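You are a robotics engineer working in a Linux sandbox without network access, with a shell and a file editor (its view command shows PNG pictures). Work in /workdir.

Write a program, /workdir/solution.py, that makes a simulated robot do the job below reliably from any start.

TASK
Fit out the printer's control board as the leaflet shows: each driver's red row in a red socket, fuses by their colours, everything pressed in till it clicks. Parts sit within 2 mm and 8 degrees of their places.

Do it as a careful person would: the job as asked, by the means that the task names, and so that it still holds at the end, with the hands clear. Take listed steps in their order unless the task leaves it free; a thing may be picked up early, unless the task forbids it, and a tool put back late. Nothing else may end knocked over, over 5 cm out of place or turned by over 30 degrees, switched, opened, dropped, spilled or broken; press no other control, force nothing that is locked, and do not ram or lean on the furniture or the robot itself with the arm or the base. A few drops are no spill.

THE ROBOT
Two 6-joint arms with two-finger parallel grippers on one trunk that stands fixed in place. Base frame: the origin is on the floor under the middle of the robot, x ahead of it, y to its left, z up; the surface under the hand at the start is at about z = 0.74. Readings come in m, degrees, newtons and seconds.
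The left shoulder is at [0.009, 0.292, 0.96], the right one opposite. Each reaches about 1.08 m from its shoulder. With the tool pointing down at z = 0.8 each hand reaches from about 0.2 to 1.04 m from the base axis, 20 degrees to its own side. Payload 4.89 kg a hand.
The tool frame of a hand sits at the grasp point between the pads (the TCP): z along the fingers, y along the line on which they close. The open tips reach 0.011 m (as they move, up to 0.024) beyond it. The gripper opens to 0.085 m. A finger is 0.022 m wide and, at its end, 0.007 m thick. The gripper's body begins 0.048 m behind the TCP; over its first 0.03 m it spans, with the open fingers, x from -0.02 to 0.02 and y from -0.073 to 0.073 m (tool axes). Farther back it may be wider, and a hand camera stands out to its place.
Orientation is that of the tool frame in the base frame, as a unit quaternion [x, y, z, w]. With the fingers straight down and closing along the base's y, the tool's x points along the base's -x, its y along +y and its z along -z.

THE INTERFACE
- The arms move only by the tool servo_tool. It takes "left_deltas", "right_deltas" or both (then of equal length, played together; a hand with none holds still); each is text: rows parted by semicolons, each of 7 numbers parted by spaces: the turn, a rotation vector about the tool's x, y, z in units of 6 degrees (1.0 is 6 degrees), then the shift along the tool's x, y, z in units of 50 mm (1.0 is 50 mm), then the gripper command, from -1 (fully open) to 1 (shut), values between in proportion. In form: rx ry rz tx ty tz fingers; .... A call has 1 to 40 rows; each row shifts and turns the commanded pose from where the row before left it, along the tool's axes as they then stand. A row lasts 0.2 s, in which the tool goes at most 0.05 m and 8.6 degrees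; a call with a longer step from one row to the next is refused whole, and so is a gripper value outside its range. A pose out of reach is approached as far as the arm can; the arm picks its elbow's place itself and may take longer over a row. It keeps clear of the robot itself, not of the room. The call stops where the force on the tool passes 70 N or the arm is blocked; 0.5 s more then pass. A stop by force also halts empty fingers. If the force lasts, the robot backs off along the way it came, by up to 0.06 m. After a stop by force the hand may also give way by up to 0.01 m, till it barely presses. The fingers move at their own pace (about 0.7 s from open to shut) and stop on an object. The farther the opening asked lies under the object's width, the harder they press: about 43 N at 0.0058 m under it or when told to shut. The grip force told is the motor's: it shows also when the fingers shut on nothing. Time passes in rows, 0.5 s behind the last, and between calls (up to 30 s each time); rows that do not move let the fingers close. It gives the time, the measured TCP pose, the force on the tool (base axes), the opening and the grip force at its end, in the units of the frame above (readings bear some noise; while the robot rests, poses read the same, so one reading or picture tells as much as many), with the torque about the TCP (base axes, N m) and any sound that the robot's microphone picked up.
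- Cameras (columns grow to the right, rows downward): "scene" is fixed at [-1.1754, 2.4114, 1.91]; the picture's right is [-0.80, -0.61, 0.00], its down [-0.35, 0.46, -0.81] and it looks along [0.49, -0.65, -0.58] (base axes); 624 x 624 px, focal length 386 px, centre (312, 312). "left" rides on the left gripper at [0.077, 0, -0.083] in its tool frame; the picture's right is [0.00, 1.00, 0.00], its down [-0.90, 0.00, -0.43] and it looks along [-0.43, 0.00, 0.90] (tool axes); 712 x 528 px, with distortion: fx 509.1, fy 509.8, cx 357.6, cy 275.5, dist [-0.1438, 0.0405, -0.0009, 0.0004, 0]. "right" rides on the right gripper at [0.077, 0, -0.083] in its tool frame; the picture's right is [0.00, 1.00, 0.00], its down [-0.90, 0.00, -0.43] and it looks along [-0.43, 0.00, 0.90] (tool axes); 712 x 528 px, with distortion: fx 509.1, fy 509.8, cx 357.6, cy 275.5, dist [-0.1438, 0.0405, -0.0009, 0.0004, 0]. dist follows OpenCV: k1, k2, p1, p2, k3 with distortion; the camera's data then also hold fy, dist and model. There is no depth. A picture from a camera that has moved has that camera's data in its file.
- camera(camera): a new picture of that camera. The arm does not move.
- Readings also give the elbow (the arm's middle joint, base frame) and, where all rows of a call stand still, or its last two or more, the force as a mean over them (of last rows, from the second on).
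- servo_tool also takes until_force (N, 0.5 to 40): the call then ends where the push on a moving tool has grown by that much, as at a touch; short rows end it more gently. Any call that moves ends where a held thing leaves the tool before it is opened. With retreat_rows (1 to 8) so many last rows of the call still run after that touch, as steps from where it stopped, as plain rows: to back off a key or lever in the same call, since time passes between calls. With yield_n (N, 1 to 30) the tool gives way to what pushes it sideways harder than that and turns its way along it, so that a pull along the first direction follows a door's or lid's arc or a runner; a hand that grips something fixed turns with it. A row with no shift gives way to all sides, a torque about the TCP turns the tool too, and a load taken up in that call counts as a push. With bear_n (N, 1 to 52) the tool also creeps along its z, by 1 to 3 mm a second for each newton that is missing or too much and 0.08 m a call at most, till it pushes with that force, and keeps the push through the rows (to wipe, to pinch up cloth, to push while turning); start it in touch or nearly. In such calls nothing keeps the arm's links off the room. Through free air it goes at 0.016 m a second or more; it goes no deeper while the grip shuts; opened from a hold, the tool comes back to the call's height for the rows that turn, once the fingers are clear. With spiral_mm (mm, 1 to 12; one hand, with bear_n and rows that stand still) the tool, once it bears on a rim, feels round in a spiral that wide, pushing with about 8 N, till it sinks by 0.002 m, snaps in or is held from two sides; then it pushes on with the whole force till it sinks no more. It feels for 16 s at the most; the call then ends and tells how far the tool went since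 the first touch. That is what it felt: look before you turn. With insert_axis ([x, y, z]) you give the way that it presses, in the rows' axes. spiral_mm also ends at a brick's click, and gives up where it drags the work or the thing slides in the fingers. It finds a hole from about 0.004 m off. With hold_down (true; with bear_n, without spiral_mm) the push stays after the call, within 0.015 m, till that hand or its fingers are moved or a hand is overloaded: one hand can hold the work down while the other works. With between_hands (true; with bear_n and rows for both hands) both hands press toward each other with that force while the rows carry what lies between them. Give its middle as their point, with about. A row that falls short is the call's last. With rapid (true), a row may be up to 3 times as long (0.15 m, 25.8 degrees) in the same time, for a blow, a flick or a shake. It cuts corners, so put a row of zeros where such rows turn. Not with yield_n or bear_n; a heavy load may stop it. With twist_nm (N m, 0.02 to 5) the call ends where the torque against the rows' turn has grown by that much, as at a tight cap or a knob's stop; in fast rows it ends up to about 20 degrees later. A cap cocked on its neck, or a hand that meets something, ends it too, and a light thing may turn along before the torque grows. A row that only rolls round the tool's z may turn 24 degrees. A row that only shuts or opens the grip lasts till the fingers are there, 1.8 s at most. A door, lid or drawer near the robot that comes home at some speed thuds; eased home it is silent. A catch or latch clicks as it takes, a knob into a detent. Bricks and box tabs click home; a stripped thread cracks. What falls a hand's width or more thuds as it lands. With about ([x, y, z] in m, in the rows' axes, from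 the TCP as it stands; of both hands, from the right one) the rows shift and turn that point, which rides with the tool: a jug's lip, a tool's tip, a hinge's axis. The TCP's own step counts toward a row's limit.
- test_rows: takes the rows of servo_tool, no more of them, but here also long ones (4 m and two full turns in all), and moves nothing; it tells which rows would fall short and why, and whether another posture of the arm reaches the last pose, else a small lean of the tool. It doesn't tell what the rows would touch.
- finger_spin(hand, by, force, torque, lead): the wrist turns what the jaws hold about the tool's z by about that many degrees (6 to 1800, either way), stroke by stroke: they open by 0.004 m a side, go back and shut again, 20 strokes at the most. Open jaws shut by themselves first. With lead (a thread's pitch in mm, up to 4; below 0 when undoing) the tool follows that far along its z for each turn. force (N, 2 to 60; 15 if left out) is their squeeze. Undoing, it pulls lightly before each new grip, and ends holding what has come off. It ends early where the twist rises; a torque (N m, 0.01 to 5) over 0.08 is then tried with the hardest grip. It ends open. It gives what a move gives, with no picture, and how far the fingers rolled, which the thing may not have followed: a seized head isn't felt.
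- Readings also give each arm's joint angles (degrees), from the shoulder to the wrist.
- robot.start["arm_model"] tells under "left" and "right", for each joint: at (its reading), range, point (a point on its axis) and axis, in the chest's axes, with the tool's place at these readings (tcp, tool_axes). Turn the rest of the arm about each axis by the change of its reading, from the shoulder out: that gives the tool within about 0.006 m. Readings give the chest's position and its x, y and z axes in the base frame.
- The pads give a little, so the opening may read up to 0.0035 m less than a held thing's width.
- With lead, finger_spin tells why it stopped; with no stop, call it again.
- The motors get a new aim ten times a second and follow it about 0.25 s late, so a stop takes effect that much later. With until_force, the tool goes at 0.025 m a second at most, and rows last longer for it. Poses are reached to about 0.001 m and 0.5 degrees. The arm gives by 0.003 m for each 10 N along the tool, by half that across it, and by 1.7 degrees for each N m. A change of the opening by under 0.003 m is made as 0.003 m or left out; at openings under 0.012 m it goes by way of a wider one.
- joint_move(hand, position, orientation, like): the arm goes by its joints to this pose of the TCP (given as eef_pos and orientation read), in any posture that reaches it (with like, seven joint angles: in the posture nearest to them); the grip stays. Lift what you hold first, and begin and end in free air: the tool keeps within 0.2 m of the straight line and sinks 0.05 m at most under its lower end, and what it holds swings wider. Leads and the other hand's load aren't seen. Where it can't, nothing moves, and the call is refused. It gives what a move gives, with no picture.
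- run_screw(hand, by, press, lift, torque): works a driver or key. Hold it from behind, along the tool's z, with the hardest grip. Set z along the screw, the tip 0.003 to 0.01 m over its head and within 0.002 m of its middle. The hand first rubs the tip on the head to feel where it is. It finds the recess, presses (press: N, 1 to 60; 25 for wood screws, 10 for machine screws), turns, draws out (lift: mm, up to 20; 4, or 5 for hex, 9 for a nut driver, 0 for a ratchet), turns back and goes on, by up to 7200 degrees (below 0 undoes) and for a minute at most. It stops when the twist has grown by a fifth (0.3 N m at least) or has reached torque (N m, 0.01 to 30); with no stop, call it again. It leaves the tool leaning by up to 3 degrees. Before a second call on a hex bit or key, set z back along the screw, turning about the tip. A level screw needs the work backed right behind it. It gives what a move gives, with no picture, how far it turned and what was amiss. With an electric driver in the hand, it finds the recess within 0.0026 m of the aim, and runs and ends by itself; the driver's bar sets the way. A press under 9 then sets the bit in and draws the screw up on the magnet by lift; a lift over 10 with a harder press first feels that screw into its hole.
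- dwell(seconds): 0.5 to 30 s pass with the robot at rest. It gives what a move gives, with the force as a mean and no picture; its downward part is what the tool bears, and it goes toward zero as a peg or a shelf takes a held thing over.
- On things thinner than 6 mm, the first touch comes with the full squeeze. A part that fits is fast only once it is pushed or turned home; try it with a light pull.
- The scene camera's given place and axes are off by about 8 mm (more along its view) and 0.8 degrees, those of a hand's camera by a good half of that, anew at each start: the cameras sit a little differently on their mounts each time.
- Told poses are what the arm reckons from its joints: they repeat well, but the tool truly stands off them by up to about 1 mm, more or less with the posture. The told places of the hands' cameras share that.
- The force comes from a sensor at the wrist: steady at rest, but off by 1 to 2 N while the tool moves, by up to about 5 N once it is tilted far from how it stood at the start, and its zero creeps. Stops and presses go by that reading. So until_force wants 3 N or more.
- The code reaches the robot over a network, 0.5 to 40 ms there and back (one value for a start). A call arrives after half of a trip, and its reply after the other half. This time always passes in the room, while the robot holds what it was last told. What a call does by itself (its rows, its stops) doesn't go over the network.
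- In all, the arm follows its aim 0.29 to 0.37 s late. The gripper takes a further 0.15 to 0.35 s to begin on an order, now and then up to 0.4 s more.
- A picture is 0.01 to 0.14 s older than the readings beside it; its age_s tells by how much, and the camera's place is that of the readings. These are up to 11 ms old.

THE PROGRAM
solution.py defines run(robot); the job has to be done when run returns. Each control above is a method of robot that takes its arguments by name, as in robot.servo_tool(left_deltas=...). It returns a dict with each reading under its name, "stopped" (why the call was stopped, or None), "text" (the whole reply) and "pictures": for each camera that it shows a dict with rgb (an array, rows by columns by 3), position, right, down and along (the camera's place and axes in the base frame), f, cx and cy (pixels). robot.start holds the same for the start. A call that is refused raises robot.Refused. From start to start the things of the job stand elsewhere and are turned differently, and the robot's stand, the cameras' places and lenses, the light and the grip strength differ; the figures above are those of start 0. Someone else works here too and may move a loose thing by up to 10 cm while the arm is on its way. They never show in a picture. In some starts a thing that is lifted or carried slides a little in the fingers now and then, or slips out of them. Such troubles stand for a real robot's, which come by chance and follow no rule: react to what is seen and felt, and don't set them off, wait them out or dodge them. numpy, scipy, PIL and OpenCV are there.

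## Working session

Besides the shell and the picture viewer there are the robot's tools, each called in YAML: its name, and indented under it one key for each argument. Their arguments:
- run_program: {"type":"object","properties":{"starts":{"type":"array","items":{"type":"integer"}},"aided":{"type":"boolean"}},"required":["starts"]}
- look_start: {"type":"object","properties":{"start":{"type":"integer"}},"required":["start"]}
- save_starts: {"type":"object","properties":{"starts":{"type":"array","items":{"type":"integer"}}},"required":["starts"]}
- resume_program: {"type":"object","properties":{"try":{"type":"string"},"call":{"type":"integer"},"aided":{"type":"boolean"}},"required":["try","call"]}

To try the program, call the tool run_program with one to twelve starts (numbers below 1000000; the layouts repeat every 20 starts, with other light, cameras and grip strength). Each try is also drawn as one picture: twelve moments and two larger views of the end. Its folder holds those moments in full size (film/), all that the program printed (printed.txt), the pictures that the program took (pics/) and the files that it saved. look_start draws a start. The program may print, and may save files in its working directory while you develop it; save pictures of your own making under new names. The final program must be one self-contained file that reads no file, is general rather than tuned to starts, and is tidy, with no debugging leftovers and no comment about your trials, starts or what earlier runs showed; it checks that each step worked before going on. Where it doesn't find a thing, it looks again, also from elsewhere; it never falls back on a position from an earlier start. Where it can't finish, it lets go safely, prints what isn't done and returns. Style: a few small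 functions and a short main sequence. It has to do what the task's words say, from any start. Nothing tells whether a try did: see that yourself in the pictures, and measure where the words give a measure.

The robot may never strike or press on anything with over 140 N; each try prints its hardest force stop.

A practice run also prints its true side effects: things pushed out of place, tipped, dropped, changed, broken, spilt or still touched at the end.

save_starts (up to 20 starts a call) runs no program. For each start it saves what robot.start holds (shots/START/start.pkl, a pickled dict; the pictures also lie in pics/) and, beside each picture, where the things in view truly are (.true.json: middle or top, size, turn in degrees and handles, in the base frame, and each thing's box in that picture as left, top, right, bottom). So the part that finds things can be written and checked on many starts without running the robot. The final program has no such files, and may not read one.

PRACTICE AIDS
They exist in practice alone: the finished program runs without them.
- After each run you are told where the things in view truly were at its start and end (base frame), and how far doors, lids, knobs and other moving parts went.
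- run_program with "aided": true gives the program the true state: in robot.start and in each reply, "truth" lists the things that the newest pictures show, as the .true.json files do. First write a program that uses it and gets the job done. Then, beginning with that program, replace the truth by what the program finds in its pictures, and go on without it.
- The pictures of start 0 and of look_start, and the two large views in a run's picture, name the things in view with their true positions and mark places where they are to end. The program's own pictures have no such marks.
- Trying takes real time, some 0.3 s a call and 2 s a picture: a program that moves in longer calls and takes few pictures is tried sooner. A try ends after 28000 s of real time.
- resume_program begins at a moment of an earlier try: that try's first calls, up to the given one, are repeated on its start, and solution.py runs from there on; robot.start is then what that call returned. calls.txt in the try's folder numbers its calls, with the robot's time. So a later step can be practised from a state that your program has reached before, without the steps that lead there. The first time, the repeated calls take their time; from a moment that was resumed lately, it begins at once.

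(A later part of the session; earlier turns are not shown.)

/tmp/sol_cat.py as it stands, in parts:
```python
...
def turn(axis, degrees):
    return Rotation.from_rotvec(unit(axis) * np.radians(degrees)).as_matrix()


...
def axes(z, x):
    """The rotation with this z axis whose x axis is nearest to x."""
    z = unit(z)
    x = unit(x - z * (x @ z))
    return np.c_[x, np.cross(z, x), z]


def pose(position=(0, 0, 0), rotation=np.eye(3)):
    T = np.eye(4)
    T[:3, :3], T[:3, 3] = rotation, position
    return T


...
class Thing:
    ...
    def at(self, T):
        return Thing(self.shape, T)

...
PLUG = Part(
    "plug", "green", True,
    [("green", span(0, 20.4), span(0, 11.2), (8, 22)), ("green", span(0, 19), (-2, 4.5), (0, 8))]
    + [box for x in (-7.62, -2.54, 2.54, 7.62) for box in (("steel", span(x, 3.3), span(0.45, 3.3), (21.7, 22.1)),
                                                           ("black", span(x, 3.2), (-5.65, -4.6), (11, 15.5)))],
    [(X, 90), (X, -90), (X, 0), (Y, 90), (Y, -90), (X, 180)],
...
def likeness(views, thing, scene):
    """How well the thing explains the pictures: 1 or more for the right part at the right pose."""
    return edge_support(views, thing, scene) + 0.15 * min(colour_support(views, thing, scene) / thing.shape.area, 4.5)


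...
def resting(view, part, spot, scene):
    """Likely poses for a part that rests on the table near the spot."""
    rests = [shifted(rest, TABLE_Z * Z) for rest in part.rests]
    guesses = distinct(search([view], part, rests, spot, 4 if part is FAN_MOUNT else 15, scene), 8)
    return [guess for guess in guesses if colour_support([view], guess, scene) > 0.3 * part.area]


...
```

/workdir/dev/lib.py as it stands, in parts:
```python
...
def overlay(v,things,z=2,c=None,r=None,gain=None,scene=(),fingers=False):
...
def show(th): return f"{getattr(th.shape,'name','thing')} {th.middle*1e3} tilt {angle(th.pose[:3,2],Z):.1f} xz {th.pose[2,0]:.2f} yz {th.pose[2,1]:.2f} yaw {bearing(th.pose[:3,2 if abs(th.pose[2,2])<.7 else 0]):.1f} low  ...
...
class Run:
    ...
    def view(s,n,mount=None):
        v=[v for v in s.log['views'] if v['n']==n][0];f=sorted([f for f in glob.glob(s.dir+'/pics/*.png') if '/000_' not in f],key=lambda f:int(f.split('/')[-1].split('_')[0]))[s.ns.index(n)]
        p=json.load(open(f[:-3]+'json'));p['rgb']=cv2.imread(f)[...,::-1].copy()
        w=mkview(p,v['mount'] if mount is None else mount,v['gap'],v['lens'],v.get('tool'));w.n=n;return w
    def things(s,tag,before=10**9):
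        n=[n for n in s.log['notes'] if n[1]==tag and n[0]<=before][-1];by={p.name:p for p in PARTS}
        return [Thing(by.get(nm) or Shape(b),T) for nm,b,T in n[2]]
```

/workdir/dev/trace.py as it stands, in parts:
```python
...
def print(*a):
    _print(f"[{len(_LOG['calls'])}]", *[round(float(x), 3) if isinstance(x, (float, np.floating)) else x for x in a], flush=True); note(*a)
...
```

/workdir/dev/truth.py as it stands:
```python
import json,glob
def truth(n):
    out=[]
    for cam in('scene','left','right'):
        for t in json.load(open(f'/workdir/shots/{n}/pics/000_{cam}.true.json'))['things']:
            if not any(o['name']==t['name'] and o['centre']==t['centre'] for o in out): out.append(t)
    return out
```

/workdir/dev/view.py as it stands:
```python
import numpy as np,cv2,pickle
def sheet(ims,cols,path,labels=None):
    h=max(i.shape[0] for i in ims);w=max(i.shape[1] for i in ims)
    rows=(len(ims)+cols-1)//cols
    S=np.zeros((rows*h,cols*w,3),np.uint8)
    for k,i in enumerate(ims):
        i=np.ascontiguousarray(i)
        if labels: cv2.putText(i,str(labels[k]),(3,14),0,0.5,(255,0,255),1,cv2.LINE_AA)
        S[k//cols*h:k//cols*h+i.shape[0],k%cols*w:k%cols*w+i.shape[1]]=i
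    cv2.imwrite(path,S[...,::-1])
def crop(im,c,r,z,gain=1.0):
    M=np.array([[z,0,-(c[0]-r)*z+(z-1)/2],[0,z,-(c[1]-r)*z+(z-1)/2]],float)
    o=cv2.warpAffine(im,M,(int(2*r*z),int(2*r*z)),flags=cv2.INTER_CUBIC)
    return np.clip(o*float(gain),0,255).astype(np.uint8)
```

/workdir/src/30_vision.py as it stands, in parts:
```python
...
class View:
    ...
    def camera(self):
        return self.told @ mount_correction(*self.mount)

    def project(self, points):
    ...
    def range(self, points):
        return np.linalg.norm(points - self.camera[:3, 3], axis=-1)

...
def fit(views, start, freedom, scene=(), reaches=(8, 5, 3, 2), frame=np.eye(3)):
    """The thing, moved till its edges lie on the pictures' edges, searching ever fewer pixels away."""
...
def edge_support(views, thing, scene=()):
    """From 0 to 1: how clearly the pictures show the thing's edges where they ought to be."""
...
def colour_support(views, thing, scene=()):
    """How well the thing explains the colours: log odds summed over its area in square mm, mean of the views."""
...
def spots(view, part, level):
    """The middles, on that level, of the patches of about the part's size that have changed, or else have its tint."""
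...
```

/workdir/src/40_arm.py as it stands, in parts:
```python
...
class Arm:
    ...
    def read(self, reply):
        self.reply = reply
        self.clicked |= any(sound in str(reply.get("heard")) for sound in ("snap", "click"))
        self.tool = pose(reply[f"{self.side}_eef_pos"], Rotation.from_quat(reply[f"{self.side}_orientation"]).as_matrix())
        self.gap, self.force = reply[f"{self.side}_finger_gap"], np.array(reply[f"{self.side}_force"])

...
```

View /workdir/runs/031_start3/film.png

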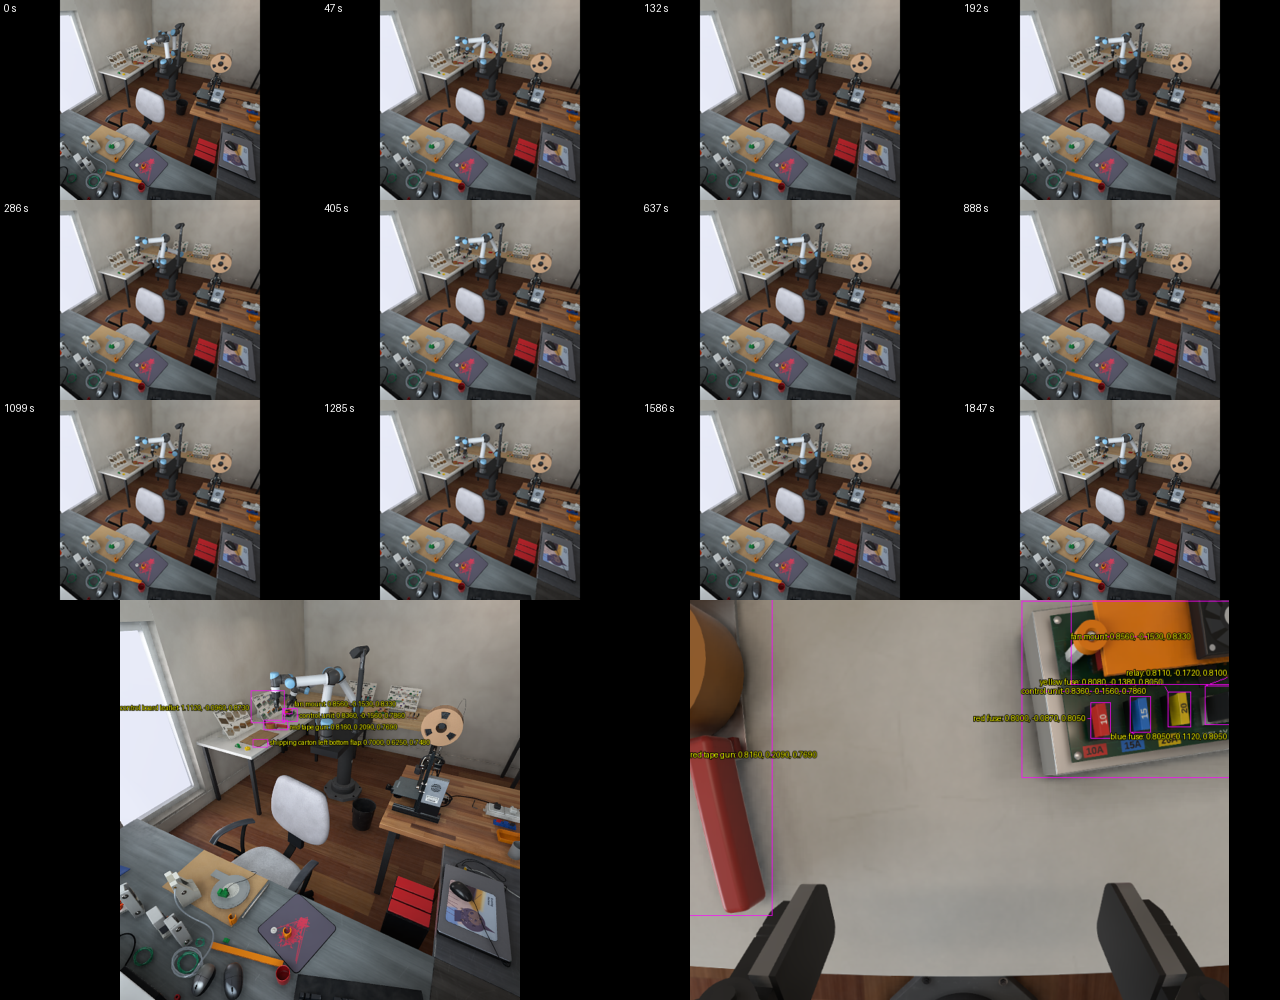

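```bash
cd /workdir; cat dev/lib.py; cat dev/bias.py; ls runs/031_start3/pics | tail -8; cat dev/trace.py
```

```text
import glob,sys,pickle,time,json
sys.path.insert(0,'/workdir/dev')
_src=''.join(open(f).read() for f in sorted(glob.glob('/workdir/src/[0-9]*.py')))
open('/tmp/sol_cat.py','w').write(_src)
exec(compile(_src,'/tmp/sol_cat.py','exec'))
from view import sheet,crop
from truth import truth
np.set_printoptions(precision=3,suppress=True,linewidth=170)
CAM=pose([0.077,0,-0.083],axes(np.array([-0.43,0,0.9028]),Y))
def told_pose(picture): return pose(picture["position"], axes(picture["along"], np.array(picture["right"])))
def mkview(p,mount,gap=0.085,lens=CAM,tool=None):
    v=View(p,told_pose(p)@inverse(lens) if tool is None else tool,lens,mount,gap);v.raw=p['rgb'];return v
def overlay(v,things,z=2,c=None,r=None,gain=None,scene=(),fingers=False):
    im=np.clip(v.rgb*(gain or 170),0,255).astype(np.uint8)
    if c is None: o=np.zeros(2);im=cv2.resize(im,None,fx=z,fy=z,interpolation=cv2.INTER_CUBIC if z>=1 else cv2.INTER_AREA)
    else: o=np.array(c)-r;im=crop(im,c,r,z)
    for th in list(things)+[v.fingers]*fingers:
        P=th.shape.outline[0] if th is v.fingers else find_edges(v,th,2,[s for s in scene if s is not th])[0]
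        for u in (v.project(apply(th.pose,P))-o)*z+(z-1)/2:
            if 0<=u[0]<im.shape[1]-1 and 0<=u[1]<im.shape[0]-1: im[int(round(u[1])),int(round(u[0]))]=(0,255,255) if th is v.fingers else (255,0,255)
    return im
PAL=np.array([(200,200,200),(0,0,0),(255,0,0),(255,140,0),(255,255,0),(0,200,0),(0,80,255)],np.uint8)
def show(th): return f"{getattr(th.shape,'name','thing')} {th.middle*1e3} tilt {angle(th.pose[:3,2],Z):.1f} xz {th.pose[2,0]:.2f} yz {th.pose[2,1]:.2f} yaw {bearing(th.pose[:3,2 if abs(th.pose[2,2])<.7 else 0]):.1f} low {th.corners[:,2].min()*1e3-740:.1f}"
VERBOSE=[False]
def note(*a):
    if VERBOSE[0]: print(*[round(float(x), 3) if isinstance(x, (float, np.floating)) else x for x in a])
def keep(*a,**k): pass
class Run:
    def __init__(s,name):
        s.dir=glob.glob(f'/workdir/runs/{name}*')[0];s.log=pickle.load(open(s.dir+'/trace.pkl','rb'));s.calls=s.log['calls'];s.ns=[v['n'] for v in s.log['views']]
        s.start=int(s.dir.split('start')[1].split('_')[0])
    def view(s,n,mount=None):
        v=[v for v in s.log['views'] if v['n']==n][0];f=sorted([f for f in glob.glob(s.dir+'/pics/*.png') if '/000_' not in f],key=lambda f:int(f.split('/')[-1].split('_')[0]))[s.ns.index(n)]
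        p=json.load(open(f[:-3]+'json'));p['rgb']=cv2.imread(f)[...,::-1].copy()
        w=mkview(p,v['mount'] if mount is None else mount,v['gap'],v['lens'],v.get('tool'));w.n=n;return w
    def things(s,tag,before=10**9):
        n=[n for n in s.log['notes'] if n[1]==tag and n[0]<=before][-1];by={p.name:p for p in PARTS}
        return [Thing(by.get(nm) or Shape(b),T) for nm,b,T in n[2]]
# true minus believed lateral offset (after rim correction), in the tool's x/y, per kind and per run
import glob,sys,re,pickle,numpy as np,collections
from scipy.spatial.transform import Rotation
np.set_printoptions(precision=2,suppress=True)
K=collections.defaultdict(list); RR=collections.defaultdict(list)
for d in sorted(sum([glob.glob('runs/'+p) for p in sys.argv[1:]],[])):
    log=pickle.load(open(d+'/trace.pkl','rb')); calls=log['calls']; side='left' if any('left_deltas' in c[1] for c in calls[-30:]) else 'right'
    num=lambda s:np.array([float(x) for x in s.split()]); pend=[]
    sights=[n for n in log['notes'] if n[1]=='sight']
    for l in open(d+'/notes.txt'):
        m=re.match(r'\[(\d+)\] (.*)',l)
        if not m: continue
        n,t=int(m[1]),m[2]; br=re.findall(r'\[([-\d. ]+)\]',t); tr=re.findall(r'\(\[([-\d., ]+)\]',t)
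        if t.startswith('== checkpoint'): kind=t.split()[-1]; rim=None; pend=[]
        if t.startswith('rim') and tr: rim=(n,np.array(eval(tr[0]))*1e3,num(br[0])[2])
        if t.startswith('touch') and rim:
            B=[s for s in sights if s[0]<=n][-1][2][1][2][:3,:3]
            P=lambda k:np.array(calls[k-1][2][side+'_eef_pos'])*1e3
            R=Rotation.from_quat(calls[n-1][2][side+'_orientation']).as_matrix()
            est=B@num(br[0])+P(rim[0])-P(n); pend.append((rim[1]-est,R,rim[2]))
        if t.startswith('confirm') and pend:
            seat=pend[0][0]; 
            tt=[np.array(x['centre'])*1e3 for x in calls[n-1][2].get('truth',[]) if 'unit' not in x['name'] and kind in x['name']]
            if not tt: continue
            true=min(tt,key=lambda c:np.linalg.norm((c-seat)[:2]))
            x=R[:,0]*(1,1,0); x/=np.linalg.norm(x); y=np.cross(x,[0,0,1])
            e=np.array([(seat-true)@x,(seat-true)@y,pend[0][2]]); K[kind].append(e); RR[d[5:]].append(e)
for D in (K,RR):
    for k,v in D.items(): print(f'{k:12}',len(v),'mean x y rim',np.mean(v,0),'sd',np.std(v,0))
867_right.json
867_right.png
880_right.json
880_right.png
883_right.json
883_right.png
886_right.json
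886_right.png


# ---------------------------------------------------------------- development only
import pickle, time, traceback
np.set_printoptions(precision=2, suppress=True, linewidth=170)
_LOG = dict(calls=[], views=[], notes=[])
_print = print
def print(*a):
    _print(f"[{len(_LOG['calls'])}]", *[round(float(x), 3) if isinstance(x, (float, np.floating)) else x for x in a], flush=True); note(*a)
def note(*a):
    with open('notes.txt', 'a') as f: _print(f"[{len(_LOG['calls'])}]", *[round(float(x), 3) if isinstance(x, (float, np.floating)) else x for x in a], file=f)
def show(th): return f"{getattr(th.shape,'name','thing')} {th.middle*1e3} tilt {angle(th.pose[:3,2],Z):.1f} xz {th.pose[2,0]:.2f} yz {th.pose[2,1]:.2f} yaw {bearing(th.pose[:3,2 if abs(th.pose[2,2])<.7 else 0]):.1f} low {th.corners[:,2].min()*1e3-740:.1f}"
def keep(tag, *things, **more):
    _LOG['notes'].append((len(_LOG['calls']), tag, [(getattr(t.shape, 'name', None), t.shape.boxes, t.pose) for t in things if t], more))
class _Robot:
    def __init__(self, robot): self._r = robot; self.start = robot.start; self.Refused = robot.Refused
    def __getattr__(self, name):
        def call(**k):
            r = getattr(self._r, name)(**k)
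            _LOG['calls'].append((name, k, {a: b for a, b in r.items() if a != 'pictures'}))
            return r
        return call
_view = View.__init__
def _init(self, picture, tool, lens, mount, gap):
    _view(self, picture, tool, lens, mount, gap); self.n = len(_LOG['calls'])
    _LOG['views'].append(dict(n=self.n, mount=mount, lens=lens, gap=gap, tool=tool))
View.__init__ = _init
_run = run
def run(robot):
    t = time.process_time()
    try: _run(_Robot(robot))
    finally:
        _LOG['start'] = {a: b for a, b in robot.start.items() if a != 'pictures'}
        pickle.dump(_LOG, open('trace.pkl', 'wb')); print('cpu', time.process_time() - t)
def checkpoint(bench, seat):
    import copy
    pack = lambda t: t and (getattr(t.shape, 'name', None), t.shape.boxes, t.pose)
    _LOG.setdefault('states', {})[len(_LOG['calls'])] = copy.deepcopy(dict(seat=SEATS.index(seat), board=pack(bench.board), rack=pack(bench.rack), loose=[pack(t) for t in bench.loose],
        table={k: v for k, v in vars(bench.table).items() if k != 'cells'}, arm={k: v for k, v in vars(bench.arm).items() if k not in ('robot', 'reply')}))
    note('== checkpoint', seat.part.name)
def restore(robot, S):
    by = {p.name: p for p in PARTS}; unpack = lambda t: t and Thing(by.get(t[0]) or Shape(t[1]), t[2])
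    arm = Arm.__new__(Arm); vars(arm).update(S['arm']); arm.robot = robot; arm.clicked = False; arm.reply = robot and robot.start
    bench = Bench(arm, unpack(S['board']), SEATS[S['seat']:]); bench.rack = unpack(S['rack']); bench.loose = [unpack(t) for t in S['loose']]
    bench.table = Table.__new__(Table); vars(bench.table).update(S['table'])
    return bench
```

```bash
cd /workdir; cat > dev/lastpics.py <<'E'
# contact sheet of the program's last-but-two picture (whole board) for each run matching the pattern
import glob,sys,cv2,numpy as np
ims=[]
for d in sorted(sum([glob.glob('/workdir/runs/'+p) for p in sys.argv[2:]],[])):
    fs=sorted(glob.glob(d+'/pics/*.png'),key=lambda f:int(f.split('/')[-1].split('_')[0]))
    im=cv2.imread(fs[-3])[20:400,90:630].copy()
    cv2.putText(im,d.split('/')[-1],(5,18),0,0.6,(255,255,0),2); ims.append(im)
while len(ims)%3: ims.append(np.zeros_like(ims[0]))
cv2.imwrite(sys.argv[1],np.vstack([np.hstack(ims[i:i+3]) for i in range(0,len(ims),3)]))
E
python3 dev/lastpics.py v/last031.png '031*'; grep -n "" runs/031_start17/notes.txt | sed -n '/^[0-9]*:\[7[5-9][0-9]\]/p;/^[0-9]*:\[8[0-9][0-9]\]/p;/^[0-9]*:\[9[0-2][0-9]\]/p' | grep -v "steer\|hint\|\] part\|fingers \[" | cut -d: -f2- | cut -c1-230 | head -90
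```

```text
[752] raw 0.897 plug [664.29  17.59 751.39] tilt 0.1 xz -0.00 yz -0.00 yaw -178.4 low 0.3
[752] inspect 0.897 plug [664.29  17.59 751.06] tilt 0.1 xz -0.00 yz -0.00 yaw -178.4 low 0.0 [0.   2.4  0.01]
[752] plan 0.448 11.2 0.153 0.065 plug [ 768.79 -159.81  805.51] tilt 0.1 xz 0.00 yz 0.00 yaw -97.4 low 54.4
[754] lower [-0.14  0.45 -0.48] [-0.2  1.   0.6] None
[756] closed 11.6 11.2 [-0.3  0.5  0.4] [-0.14  0.45 -0.48] 45.8
[761] sight held [-0.38 -0.66 -0.2 ] [-0.21  0.06  0.13] 0.577 board [-0.56  0.48  0.27] 793.7 0.011 0.628
[762] lower [ 0.2  -0.03 -1.51] [0.5 0.7 0. ] None
[764] sight held [-0.08 -0.07 -0.04] [-0.03 -0.02  0.  ] 0.569 board [ 0.08 -0.03  0.11] 793.8 -0.008 0.633
[766] lower [ 0.4 -0.1  7.7] [0.  0.1 0. ] stopped in row 6 (right hand): the force on the tool changed by as much as was a
[766] rim [-0.15 -3.76 -0.75] [-0.01  0.33 -0.06] [0.  0.1 0. ] 11.2 None [([0.766, -0.159, 0.813], 83.0, 2)]
[769] sight held [-0.06 -0.08 -0.02] [ 0.02 -0.05 -0.03] 0.559 board [ 0.14 -0.04 -0.07] 793.7 -0.001 0.633
[773] lower [0.8 0.4 6.8] [1.1 0.7 0.2] stopped in row 7 (right hand): the force on the tool changed by as much as was a
[773] touch [-0.23  0.81 -1.7 ] [-0.02  0.27 -0.02] [1.1 0.7 0.2] 11.2 None [([0.77, -0.16, 0.811], 83.0, 1)]
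[774] press 8 [ 770.2 -159.8  838.3] [0.1 1.3 8.3] None [-0.7 -0.3] -2.004
[775] press 16 [ 770.2 -159.6  838.3] [-1.7 -1.8 15.2] None [-0.95 -0.35] -2.004
[776] press 24 [ 770.1 -159.6  838.2] [-2.1 -0.7 24.4] None [-1.55 -0.97] -2.104
[777] press 32 [ 770.1 -159.6  838.1] [-2.4  0.6 31.5] None [-2.35 -1.32] -2.204
[778] press 40 [ 770.  -159.7  837. ] [-1.3 -0.3 39.6] None [-3.12 -1.25] -3.304
[779] press 46 [ 769.9 -159.4  835.3] [-2.5 -0.8 45.3] None [-3.62 -1.8 ] -5.004
[780] press 52 [ 769.8 -159.7  831.3] [-0.6  1.4 47.1] None [-4.42 -1.87] -9.004
[781] press 52 [ 769.7 -159.7  831.3] [-0.8 -1.2 52.2] None [-4.75 -1.7 ] -9.004
[782] pressed [-0.39  1.32 -9.11] [ 0.3   0.29 -0.02] [ 1.6 -0.8  3.8] 11.2 None [([0.771, -0.16, 0.811], 83.0, 1)]
[785] plug: it sticks in its socket
[789] board [ 806.16 -122.62  785.8 ] -97.556 [    0.64 24116.19     0.31 13275.59]
[795] refit [-0.07 -0.62  0.09] 0.553
[813] rack thing [ 802.12 -321.91  745.  ] tilt 0.0 xz 0.00 yz 0.00 yaw 90.4 low -1.0 [0.39 0.11 0.14 0.14] [9.51 8.4  8.06 7.99 7.39]
[823] refit [0.08 1.03 0.34] 0.547
[823] stray [ 767.92 -161.75  805.58] 0.591 plug [ 772.08 -160.7   805.42] tilt 2.2 xz -0.02 yz 0.03 yaw 83.1 low 54.1
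[823] == checkpoint plug
[823] offset [ 0.8   2.96 -0.21] 179.42
[823] plan 0.447 11.2 2.197 0.06 plug [ 768.8  -159.66  805.64] tilt 0.1 xz 0.00 yz 0.00 yaw -97.5 low 54.6
[825] lower [ 0.27 -0.03 -0.01] [ 0.5  0.7 -0.1] None
[827] closed 11.2 11.2 [-2.9  0.4  0.1] [-0.93  0.07 -0.31] 46.0
[831] has slid [-5.43  0.41  0.01] 4.785 [0.23 0.26 0.54 0.6 ]
[831] sight held [-4.5   0.28 -3.07] [-0.05 -4.78  0.23] 0.544 board [-0.36  0.19  0.1 ] 793.7 0.022 0.625
[832] lower [-0.37 -0.59 -0.76] [ 0.6  0.1 -0.2] None
[834] sight held [-0.03 -0.01 -0.02] [-0.02  0.04 -0.02] 0.585 board [-0.48  0.22  0.09] 793.8 0.0 0.623
[836] lower [-0.2 -0.   4.2] [-0.5  0.1  0.9] stopped in row 10 (right hand): the force on the tool changed by as much as was 
[836] rim [-0.15 -4.5  -4.28] [-0.16  0.24  0.1 ] [-0.5  0.1  0.9] 11.2 None [([0.764, -0.155, 0.814], -97.0, 4)]
[839] sight held [-0.   -0.15  0.02] [-0.12  0.08  0.05] 0.484 board [0.27 0.11 0.09] 793.9 -0.017 0.64
[845] lower [-0.3 -0.3  7.2] [0.  0.2 0.4] stopped in row 8 (right hand): the force on the tool changed by as much as was a
[845] touch [-0.14 -0.1  -1.23] [ 0.4  -0.06  0.13] [0.  0.2 0.4] 11.2 None [([0.768, -0.158, 0.813], -97.0, 3)]
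[846] press 8 [ 768.  -159.1  833.3] [-2.2 -0.1  7.8] None [0.3 0.3] -1.235
[847] press 16 [ 768.  -159.1  833.2] [-3.9 -1.1 16.1] None [-0.25  0.23] -1.335
[848] press 24 [ 767.8 -159.3  833.2] [-1.9 -0.8 23.7] None [-1.02  0.1 ] -1.335
[849] press 32 [ 767.8 -159.5  832.8] [-1.7 -0.1 32.3] None [-1.5   0.05] -1.735
[850] press 40 [ 767.7 -159.6  832.9] [-4.5 -0.2 40.4] None [-1.82  0.08] -1.635
[851] press 46 [ 767.5 -159.6  832.8] [-3.2  0.  45.1] None [-2.75 -0.02] -1.735
[852] press 52 [ 767.4 -159.5  832.6] [-3.2 -2.4 52.7] None [-3.45 -0.17] -1.935
[853] press 52 [ 767.3 -159.6  832.6] [-0.2  0.4 52.5] None [-4.15 -0.72] -1.935
[854] pressed [ 0.31 -0.   -1.53] [0.64 0.04 0.19] [1.5 1.6 4.2] 11.2 None [([0.768, -0.159, 0.812], -97.0, 5)]
[857] plug: it sticks in its socket
[861] board [ 806.46 -122.12  785.79] -97.475 [    0.64 24355.8      0.32 13248.12]
[867] refit [-0.4  -1.14 -0.5 ] 0.547
[885] rack thing [ 801.75 -318.42  745.  ] tilt 0.0 xz -0.00 yz 0.00 yaw 90.7 low -1.0 [0.34 0.13 0.13 0.1  0.14] [9.82 8.58 8.33 7.92 7.64]
[895] refit [-0.16  0.95  0.6 ] 0.538
[895] stray [ 768.   -164.47  805.23] 0.895 plug [ 768.36 -162.04  808.81] tilt 23.6 xz -0.40 yz -0.04 yaw -99.1 low 54.7
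[895] == checkpoint plug
[895] offset [-2.12 -0.19  4.44] 23.634
[895] plan 0.917 11.2 20.616 3.0 plug [ 768.53 -159.75  805.3 ] tilt 0.1 xz 0.00 yz 0.00 yaw -97.5 low 54.2
[898] lower [-0.23 -0.33  0.27] [ 0.2 -0.2  0.6] None
[900] closed 11.2 11.2 [-0.4 -0.1  1.3] [-0.43 -0.33  0.47] 45.9
[904] sight held [ 0.44 -0.01  0.29] [ 0.03 -0.03 -0.17] 0.724 board [-0.16  0.61  0.39] 793.6 0.051 0.621
[905] lower [-0.83 -0.98 -0.03] [0.8 1.  0.1] None
[907] sight held [-0.06  0.01 -0.04] [-0.02 -0.11 -0.12] 0.722 board [-0.22 -0.17  0.06] 793.7 -0.015 0.625
[909] lower [-0.1 -0.8  8. ] [0.1 0.9 0.8] stopped in row 7 (right hand): the force on the tool changed by as much as was a
[909] rim [ 1.03 -4.13 -0.52] [ 0.06 -0.33  0.1 ] [0.1 0.9 0.8] 11.2 None [([0.764, -0.16, 0.813], -98.0, 1)]
[912] sight held [-0.02  0.   -0.  ] [-0.02 -0.02 -0.07] 0.691 board [ 0.36 -0.05 -0.31] 793.4 0.013 0.623
[915] lower [-0.7 -0.9  6.4] [0.5 0.9 0.8] stopped in row 7 (right hand): the force on the tool changed by as much as was a
[915] touch [-0.14 -0.43 -1.95] [0.02 0.43 0.16] [0.5 0.9 0.8] 11.2 None [([0.768, -0.16, 0.811], -98.0, 1)]
[916] press 8 [ 768.2 -159.5  839.8] [-1.7  0.   8.5] None [0.7 0.8] -2.456
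[917] press 16 [ 768.1 -159.5  836.8] [-1.3  0.9 11.2] None [0.25 0.57] -5.456
[918] press 24 [ 768.2 -159.6  834.3] [-2.7  0.5 23.8] snap [-0.3   0.67] -7.956
[920] pressed [-0.12 -0.25 -8.05] [-0.05  0.51 -0.33] [1.2 4.  2.2] 11.2 None [([0.768, -0.16, 0.805], -98.0, 1)]
```

```bash
cd /workdir; grep -n "" runs/031_start17/notes.txt | sed -n '/^[0-9]*:\[7[1-5][0-9]\]/p' | grep -v "steer\|hint\|\] part\|fingers \[" | cut -d: -f2- | cut -c1-230 | head -40; cat > /tmp/a.py <<'E'
exec(open('/workdir/dev/lib.py').read())
R=Run('031_start17'); print([n for n in R.ns if 715<n<775])
ims=[]
for n in [n for n in R.ns if 715<n<775]:
    v=R.view(n)
    try: th=[t for t in (R.things('sight',n) if n>755 else R.things('inspect',n+5))][0]
    except Exception as e: print(n,e); continue
    ims.append(crop(v.raw,v.project(th.middle),60,3))
cv2.imwrite('/workdir/v/a.png',sheet(ims,4)[...,::-1] if False else np.vstack([np.hstack((ims+[0*ims[0]]*4)[i:i+4]) for i in range(0,len(ims),4)])[...,::-1])
E
python3 /tmp/a.py
```

```text
[712] lower [-0.4  0.5  7.8] [ 0.3 -0.2  0.5] stopped in row 7 (right hand): the force on the tool changed by as much as was a
[712] touch [-0.15  0.68 -0.95] [0.22 0.1  0.28] [ 0.3 -0.2  0.5] 22.0 None [([0.779, -0.131, 0.817], -97.0, 1)]
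[713] press 8 [ 787.3 -132.   840.4] [-1.  -0.1  8.8] None [ 0.4 -0.5] -0.915
[714] press 16 [ 787.  -132.   839.3] [-2.8 -0.6 16.5] None [ 0.38 -0.48] -2.015
[715] press 24 [ 786.7 -131.9  838.8] [-3.8 -0.7 24.9] None [-0.1  -0.68] -2.515
[716] press 32 [ 786.1 -132.   833.5] [-1.6 -1.1 29.4] snap [-0.52 -0.7 ] -7.815
[718] pressed [-0.04 -0.63 -7.82] [-0.01  0.2   0.27] [ 1.6 -1.5  2.1] 22.0 None [([0.778, -0.131, 0.81], -97.0, 0)]
[730] refit [-0.09  0.32 -0.44] 0.551
[730] confirm 0.618 [-0.06  0.64  1.83]
[730] == checkpoint plug
[736] raw 1.244 plug [ 626.49 -139.04  746.31] tilt 90.0 xz -0.00 yz 1.00 yaw -177.2 low 0.7
[736] inspect 1.244 plug [ 626.49 -139.04  745.64] tilt 90.0 xz -0.00 yz 1.00 yaw -177.2 low 0.0 [1.08 0.04 0.14]
[736] plan 9.02 20.4 62.975 27.0 plug [664.29  15.2  751.05] tilt 0.0 xz 0.00 yz 0.00 yaw 0.4 low 0.0
[738] lower [-0.61  1.25 -0.7 ] [-2.6 -3.   2.1] None
[740] closed 20.4 20.4 [-2.7 -2.6  2.3] [-0.61  1.15 -0.7 ] 45.8
[743] lower [-0.28  1.46  1.88] [-0.8  0.7 -0.6] stopped in row 11 (right hand): the force on the tool changed by as much as was 
[746] == checkpoint plug
[752] raw 0.897 plug [664.29  17.59 751.39] tilt 0.1 xz -0.00 yz -0.00 yaw -178.4 low 0.3
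[752] inspect 0.897 plug [664.29  17.59 751.06] tilt 0.1 xz -0.00 yz -0.00 yaw -178.4 low 0.0 [0.   2.4  0.01]
[752] plan 0.448 11.2 0.153 0.065 plug [ 768.79 -159.81  805.51] tilt 0.1 xz 0.00 yz 0.00 yaw -97.4 low 54.4
[754] lower [-0.14  0.45 -0.48] [-0.2  1.   0.6] None
[756] closed 11.6 11.2 [-0.3  0.5  0.4] [-0.14  0.45 -0.48] 45.8
[724, 727, 730, 733, 736, 749, 752, 761, 764, 769]
```

View /workdir/v/last031.png

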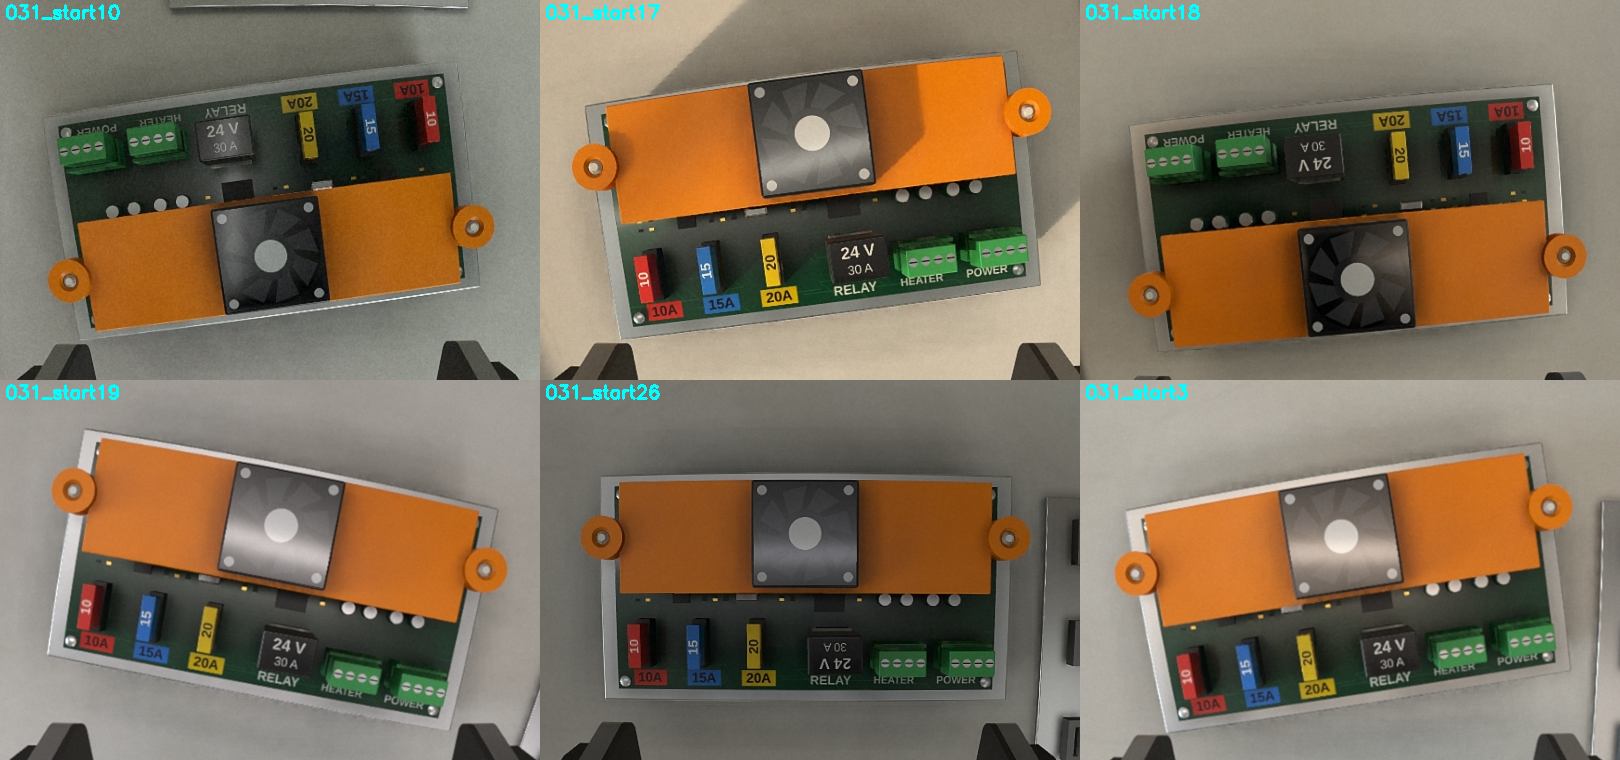

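View /workdir/v/a.png

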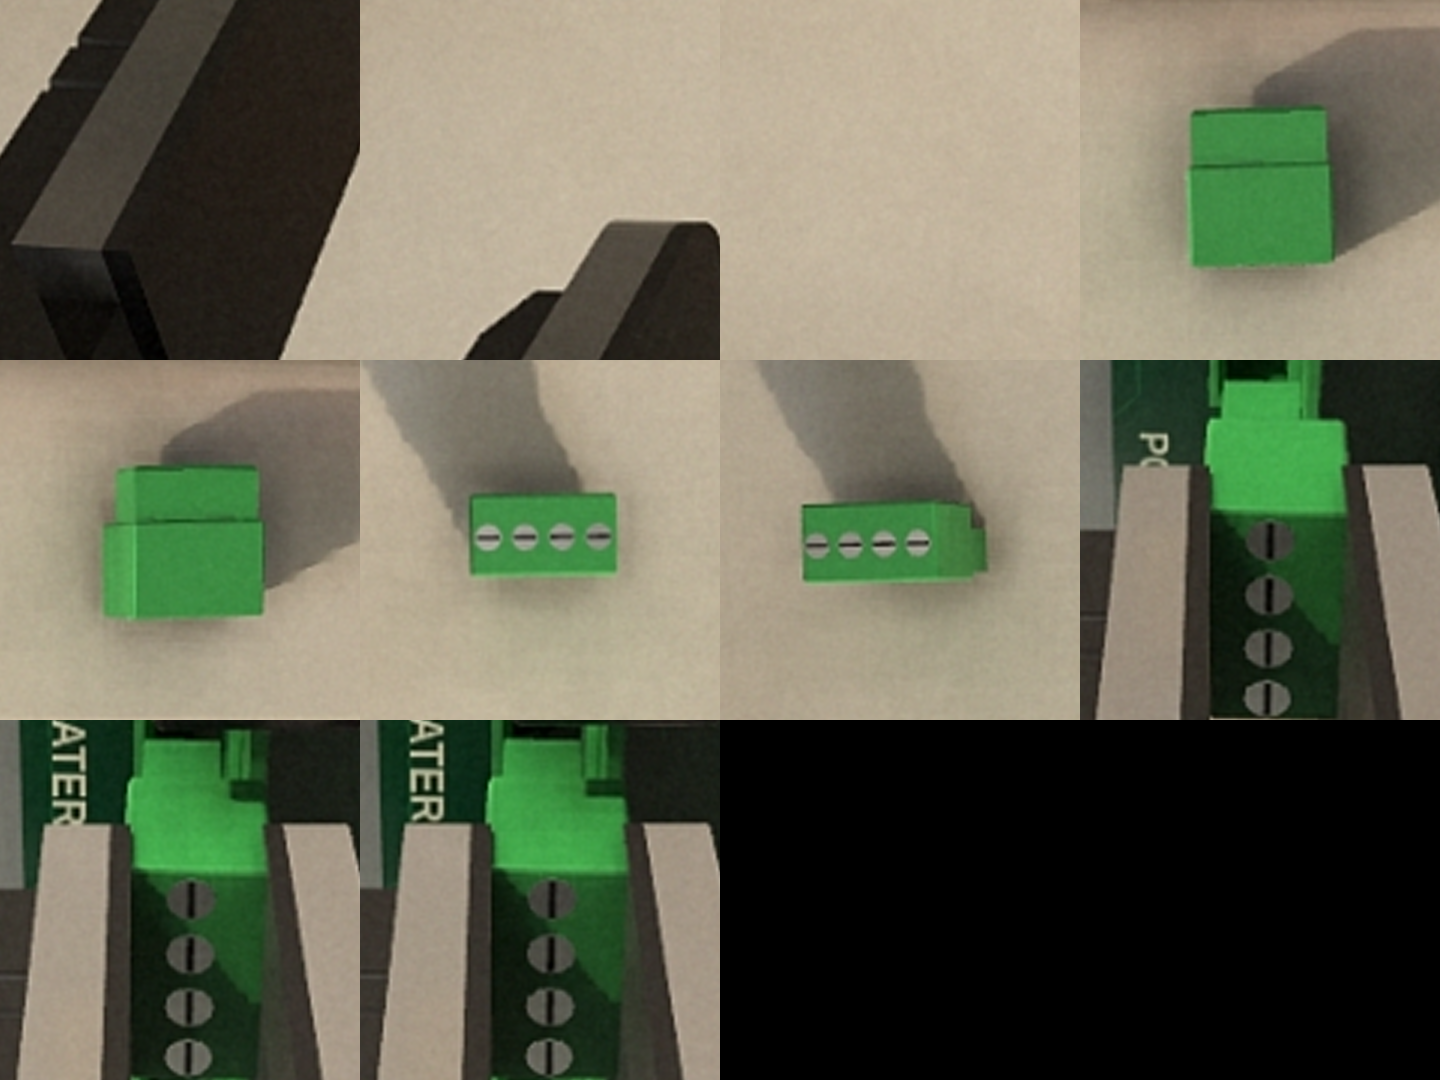

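```bash
cd /workdir; cat > /tmp/a.py <<'E'
exec(open('/workdir/dev/lib.py').read())
R=Run('031_start17')
views=[R.view(749),R.view(752)]
seen=R.things('inspect',752)[0]; board=R.things('watch',752)[0]
scene=[board]
near=[s for s in spots(views[0],PLUG,0.751) if np.linalg.norm(s-seen.middle)<0.04]
gs=resting(views[0],PLUG,near[0],scene)
for g in gs:
    t=fit(views,g,(0.3,0.3,15,4,4,1.5),scene,(5,3,2))
    print(show(t),round(edge_support(views,t,scene),3),round(colour_support(views,t,scene)/PLUG.area,3),round(likeness(views,t,scene),3))
for n in (761,764,769):
    v=R.view(n); held,b,gr=R.things('sight',n)
    fl=held.at(held.pose@pose(rotation=turn(Z,180)))
    line=axes(gr.middle-v.camera[:3,3],v.tool[:3,0])
    fl2=fit([v],fl,(0.2,0.2,0.3,0.5,0.3,0.1),[b],frame=line)
    print(n,[round(likeness([v],t,[b]),3) for t in (held,fl,fl2)],[round(edge_support([v],t,[b]),3) for t in (held,fl,fl2)])
E
python3 /tmp/a.py
```

```text
plug [664.297  17.591 751.4  ] tilt 0.1 xz -0.00 yz -0.00 yaw -178.4 low 0.3 0.655 1.624 0.899
plug [664.288  17.026 751.493] tilt 0.1 xz 0.00 yz 0.00 yaw -1.9 low 0.4 0.573 1.621 0.816
plug [663.944  16.882 753.514] tilt 179.9 xz 0.00 yz 0.00 yaw -2.1 low 2.4 0.486 1.423 0.7
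plug [664.259  16.784 752.968] tilt 179.9 xz -0.00 yz -0.00 yaw 177.7 low 1.9 0.402 1.389 0.61
plug [663.788  17.309 751.617] tilt 90.0 xz -1.00 yz -0.00 yaw -3.7 low 1.4 0.394 1.34 0.595
plug [663.622  17.54  751.791] tilt 90.0 xz 1.00 yz -0.00 yaw 2.1 low 1.6 0.506 1.283 0.698
plug [664.744  16.849 750.328] tilt 90.0 xz -1.00 yz 0.00 yaw 177.6 low 0.1 0.346 1.229 0.53
plug [664.77   17.575 750.209] tilt 90.0 xz 1.00 yz -0.00 yaw -178.2 low 0.0 0.346 1.232 0.531
761 [np.float64(0.612), np.float64(0.428), np.float64(0.782)] [np.float64(0.577), np.float64(0.395), np.float64(0.74)]
764 [np.float64(0.582), np.float64(0.34), np.float64(0.704)] [np.float64(0.569), np.float64(0.331), np.float64(0.682)]
769 [np.float64(0.571), np.float64(0.347), np.float64(0.739)] [np.float64(0.559), np.float64(0.342), np.float64(0.717)]
```

```bash
cd /workdir; cat > /tmp/a.py <<'E'
exec(open('/workdir/dev/lib.py').read())
R=Run('031_start17')
views=[R.view(749),R.view(752)]
seen=R.things('inspect',752)[0]; board=R.things('watch',752)[0]
scene=[board]
near=[s for s in spots(views[0],PLUG,0.751) if np.linalg.norm(s-seen.middle)<0.04]
gs=resting(views[0],PLUG,near[0],scene)
ts=[fit(views,g,(0.3,0.3,15,4,4,1.5),scene,(5,3,2)) for g in gs[:2]]
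ts.append(fit(views,ts[0].at(ts[0].pose@pose(rotation=turn(Z,180))),(0.3,0.3,15,4,4,1.5),scene,(3,2)))
for t in ts: print(show(t),likeness(views,t,scene))
cv2.imwrite('/workdir/v/a.png',np.vstack([np.hstack([overlay(v,[t],7,np.round(v.project(seen.middle)).astype(int),40) for t in ts]) for v in views])[...,::-1])
print([t for t in R.calls[751][2]['truth'] if 'plug' in t['name']])
E
python3 /tmp/a.py
```

```text
plug [664.297  17.591 751.4  ] tilt 0.1 xz -0.00 yz -0.00 yaw -178.4 low 0.3 0.8985129299289112
plug [664.288  17.026 751.493] tilt 0.1 xz 0.00 yz 0.00 yaw -1.9 low 0.4 0.8164598137364956
plug [664.319  17.598 751.459] tilt 0.2 xz 0.00 yz 0.00 yaw 1.5 low 0.4 0.8888624974016948
[{'name': 'terminal plug', 'centre': [0.664, 0.017, 0.751], 'size': [0.02, 0.011, 0.022], 'yaw': 1.0, 'tilt': 0, 'foot_top_z': [0.74, 0.762]}, {'name': 'terminal plug', 'centre': [0.973, -0.45, 0.746], 'size': [0.02, 0.011, 0.022], 'yaw': -2.0, 'tilt': 90, 'foot_top_z': [0.74, 0.751]}]
```

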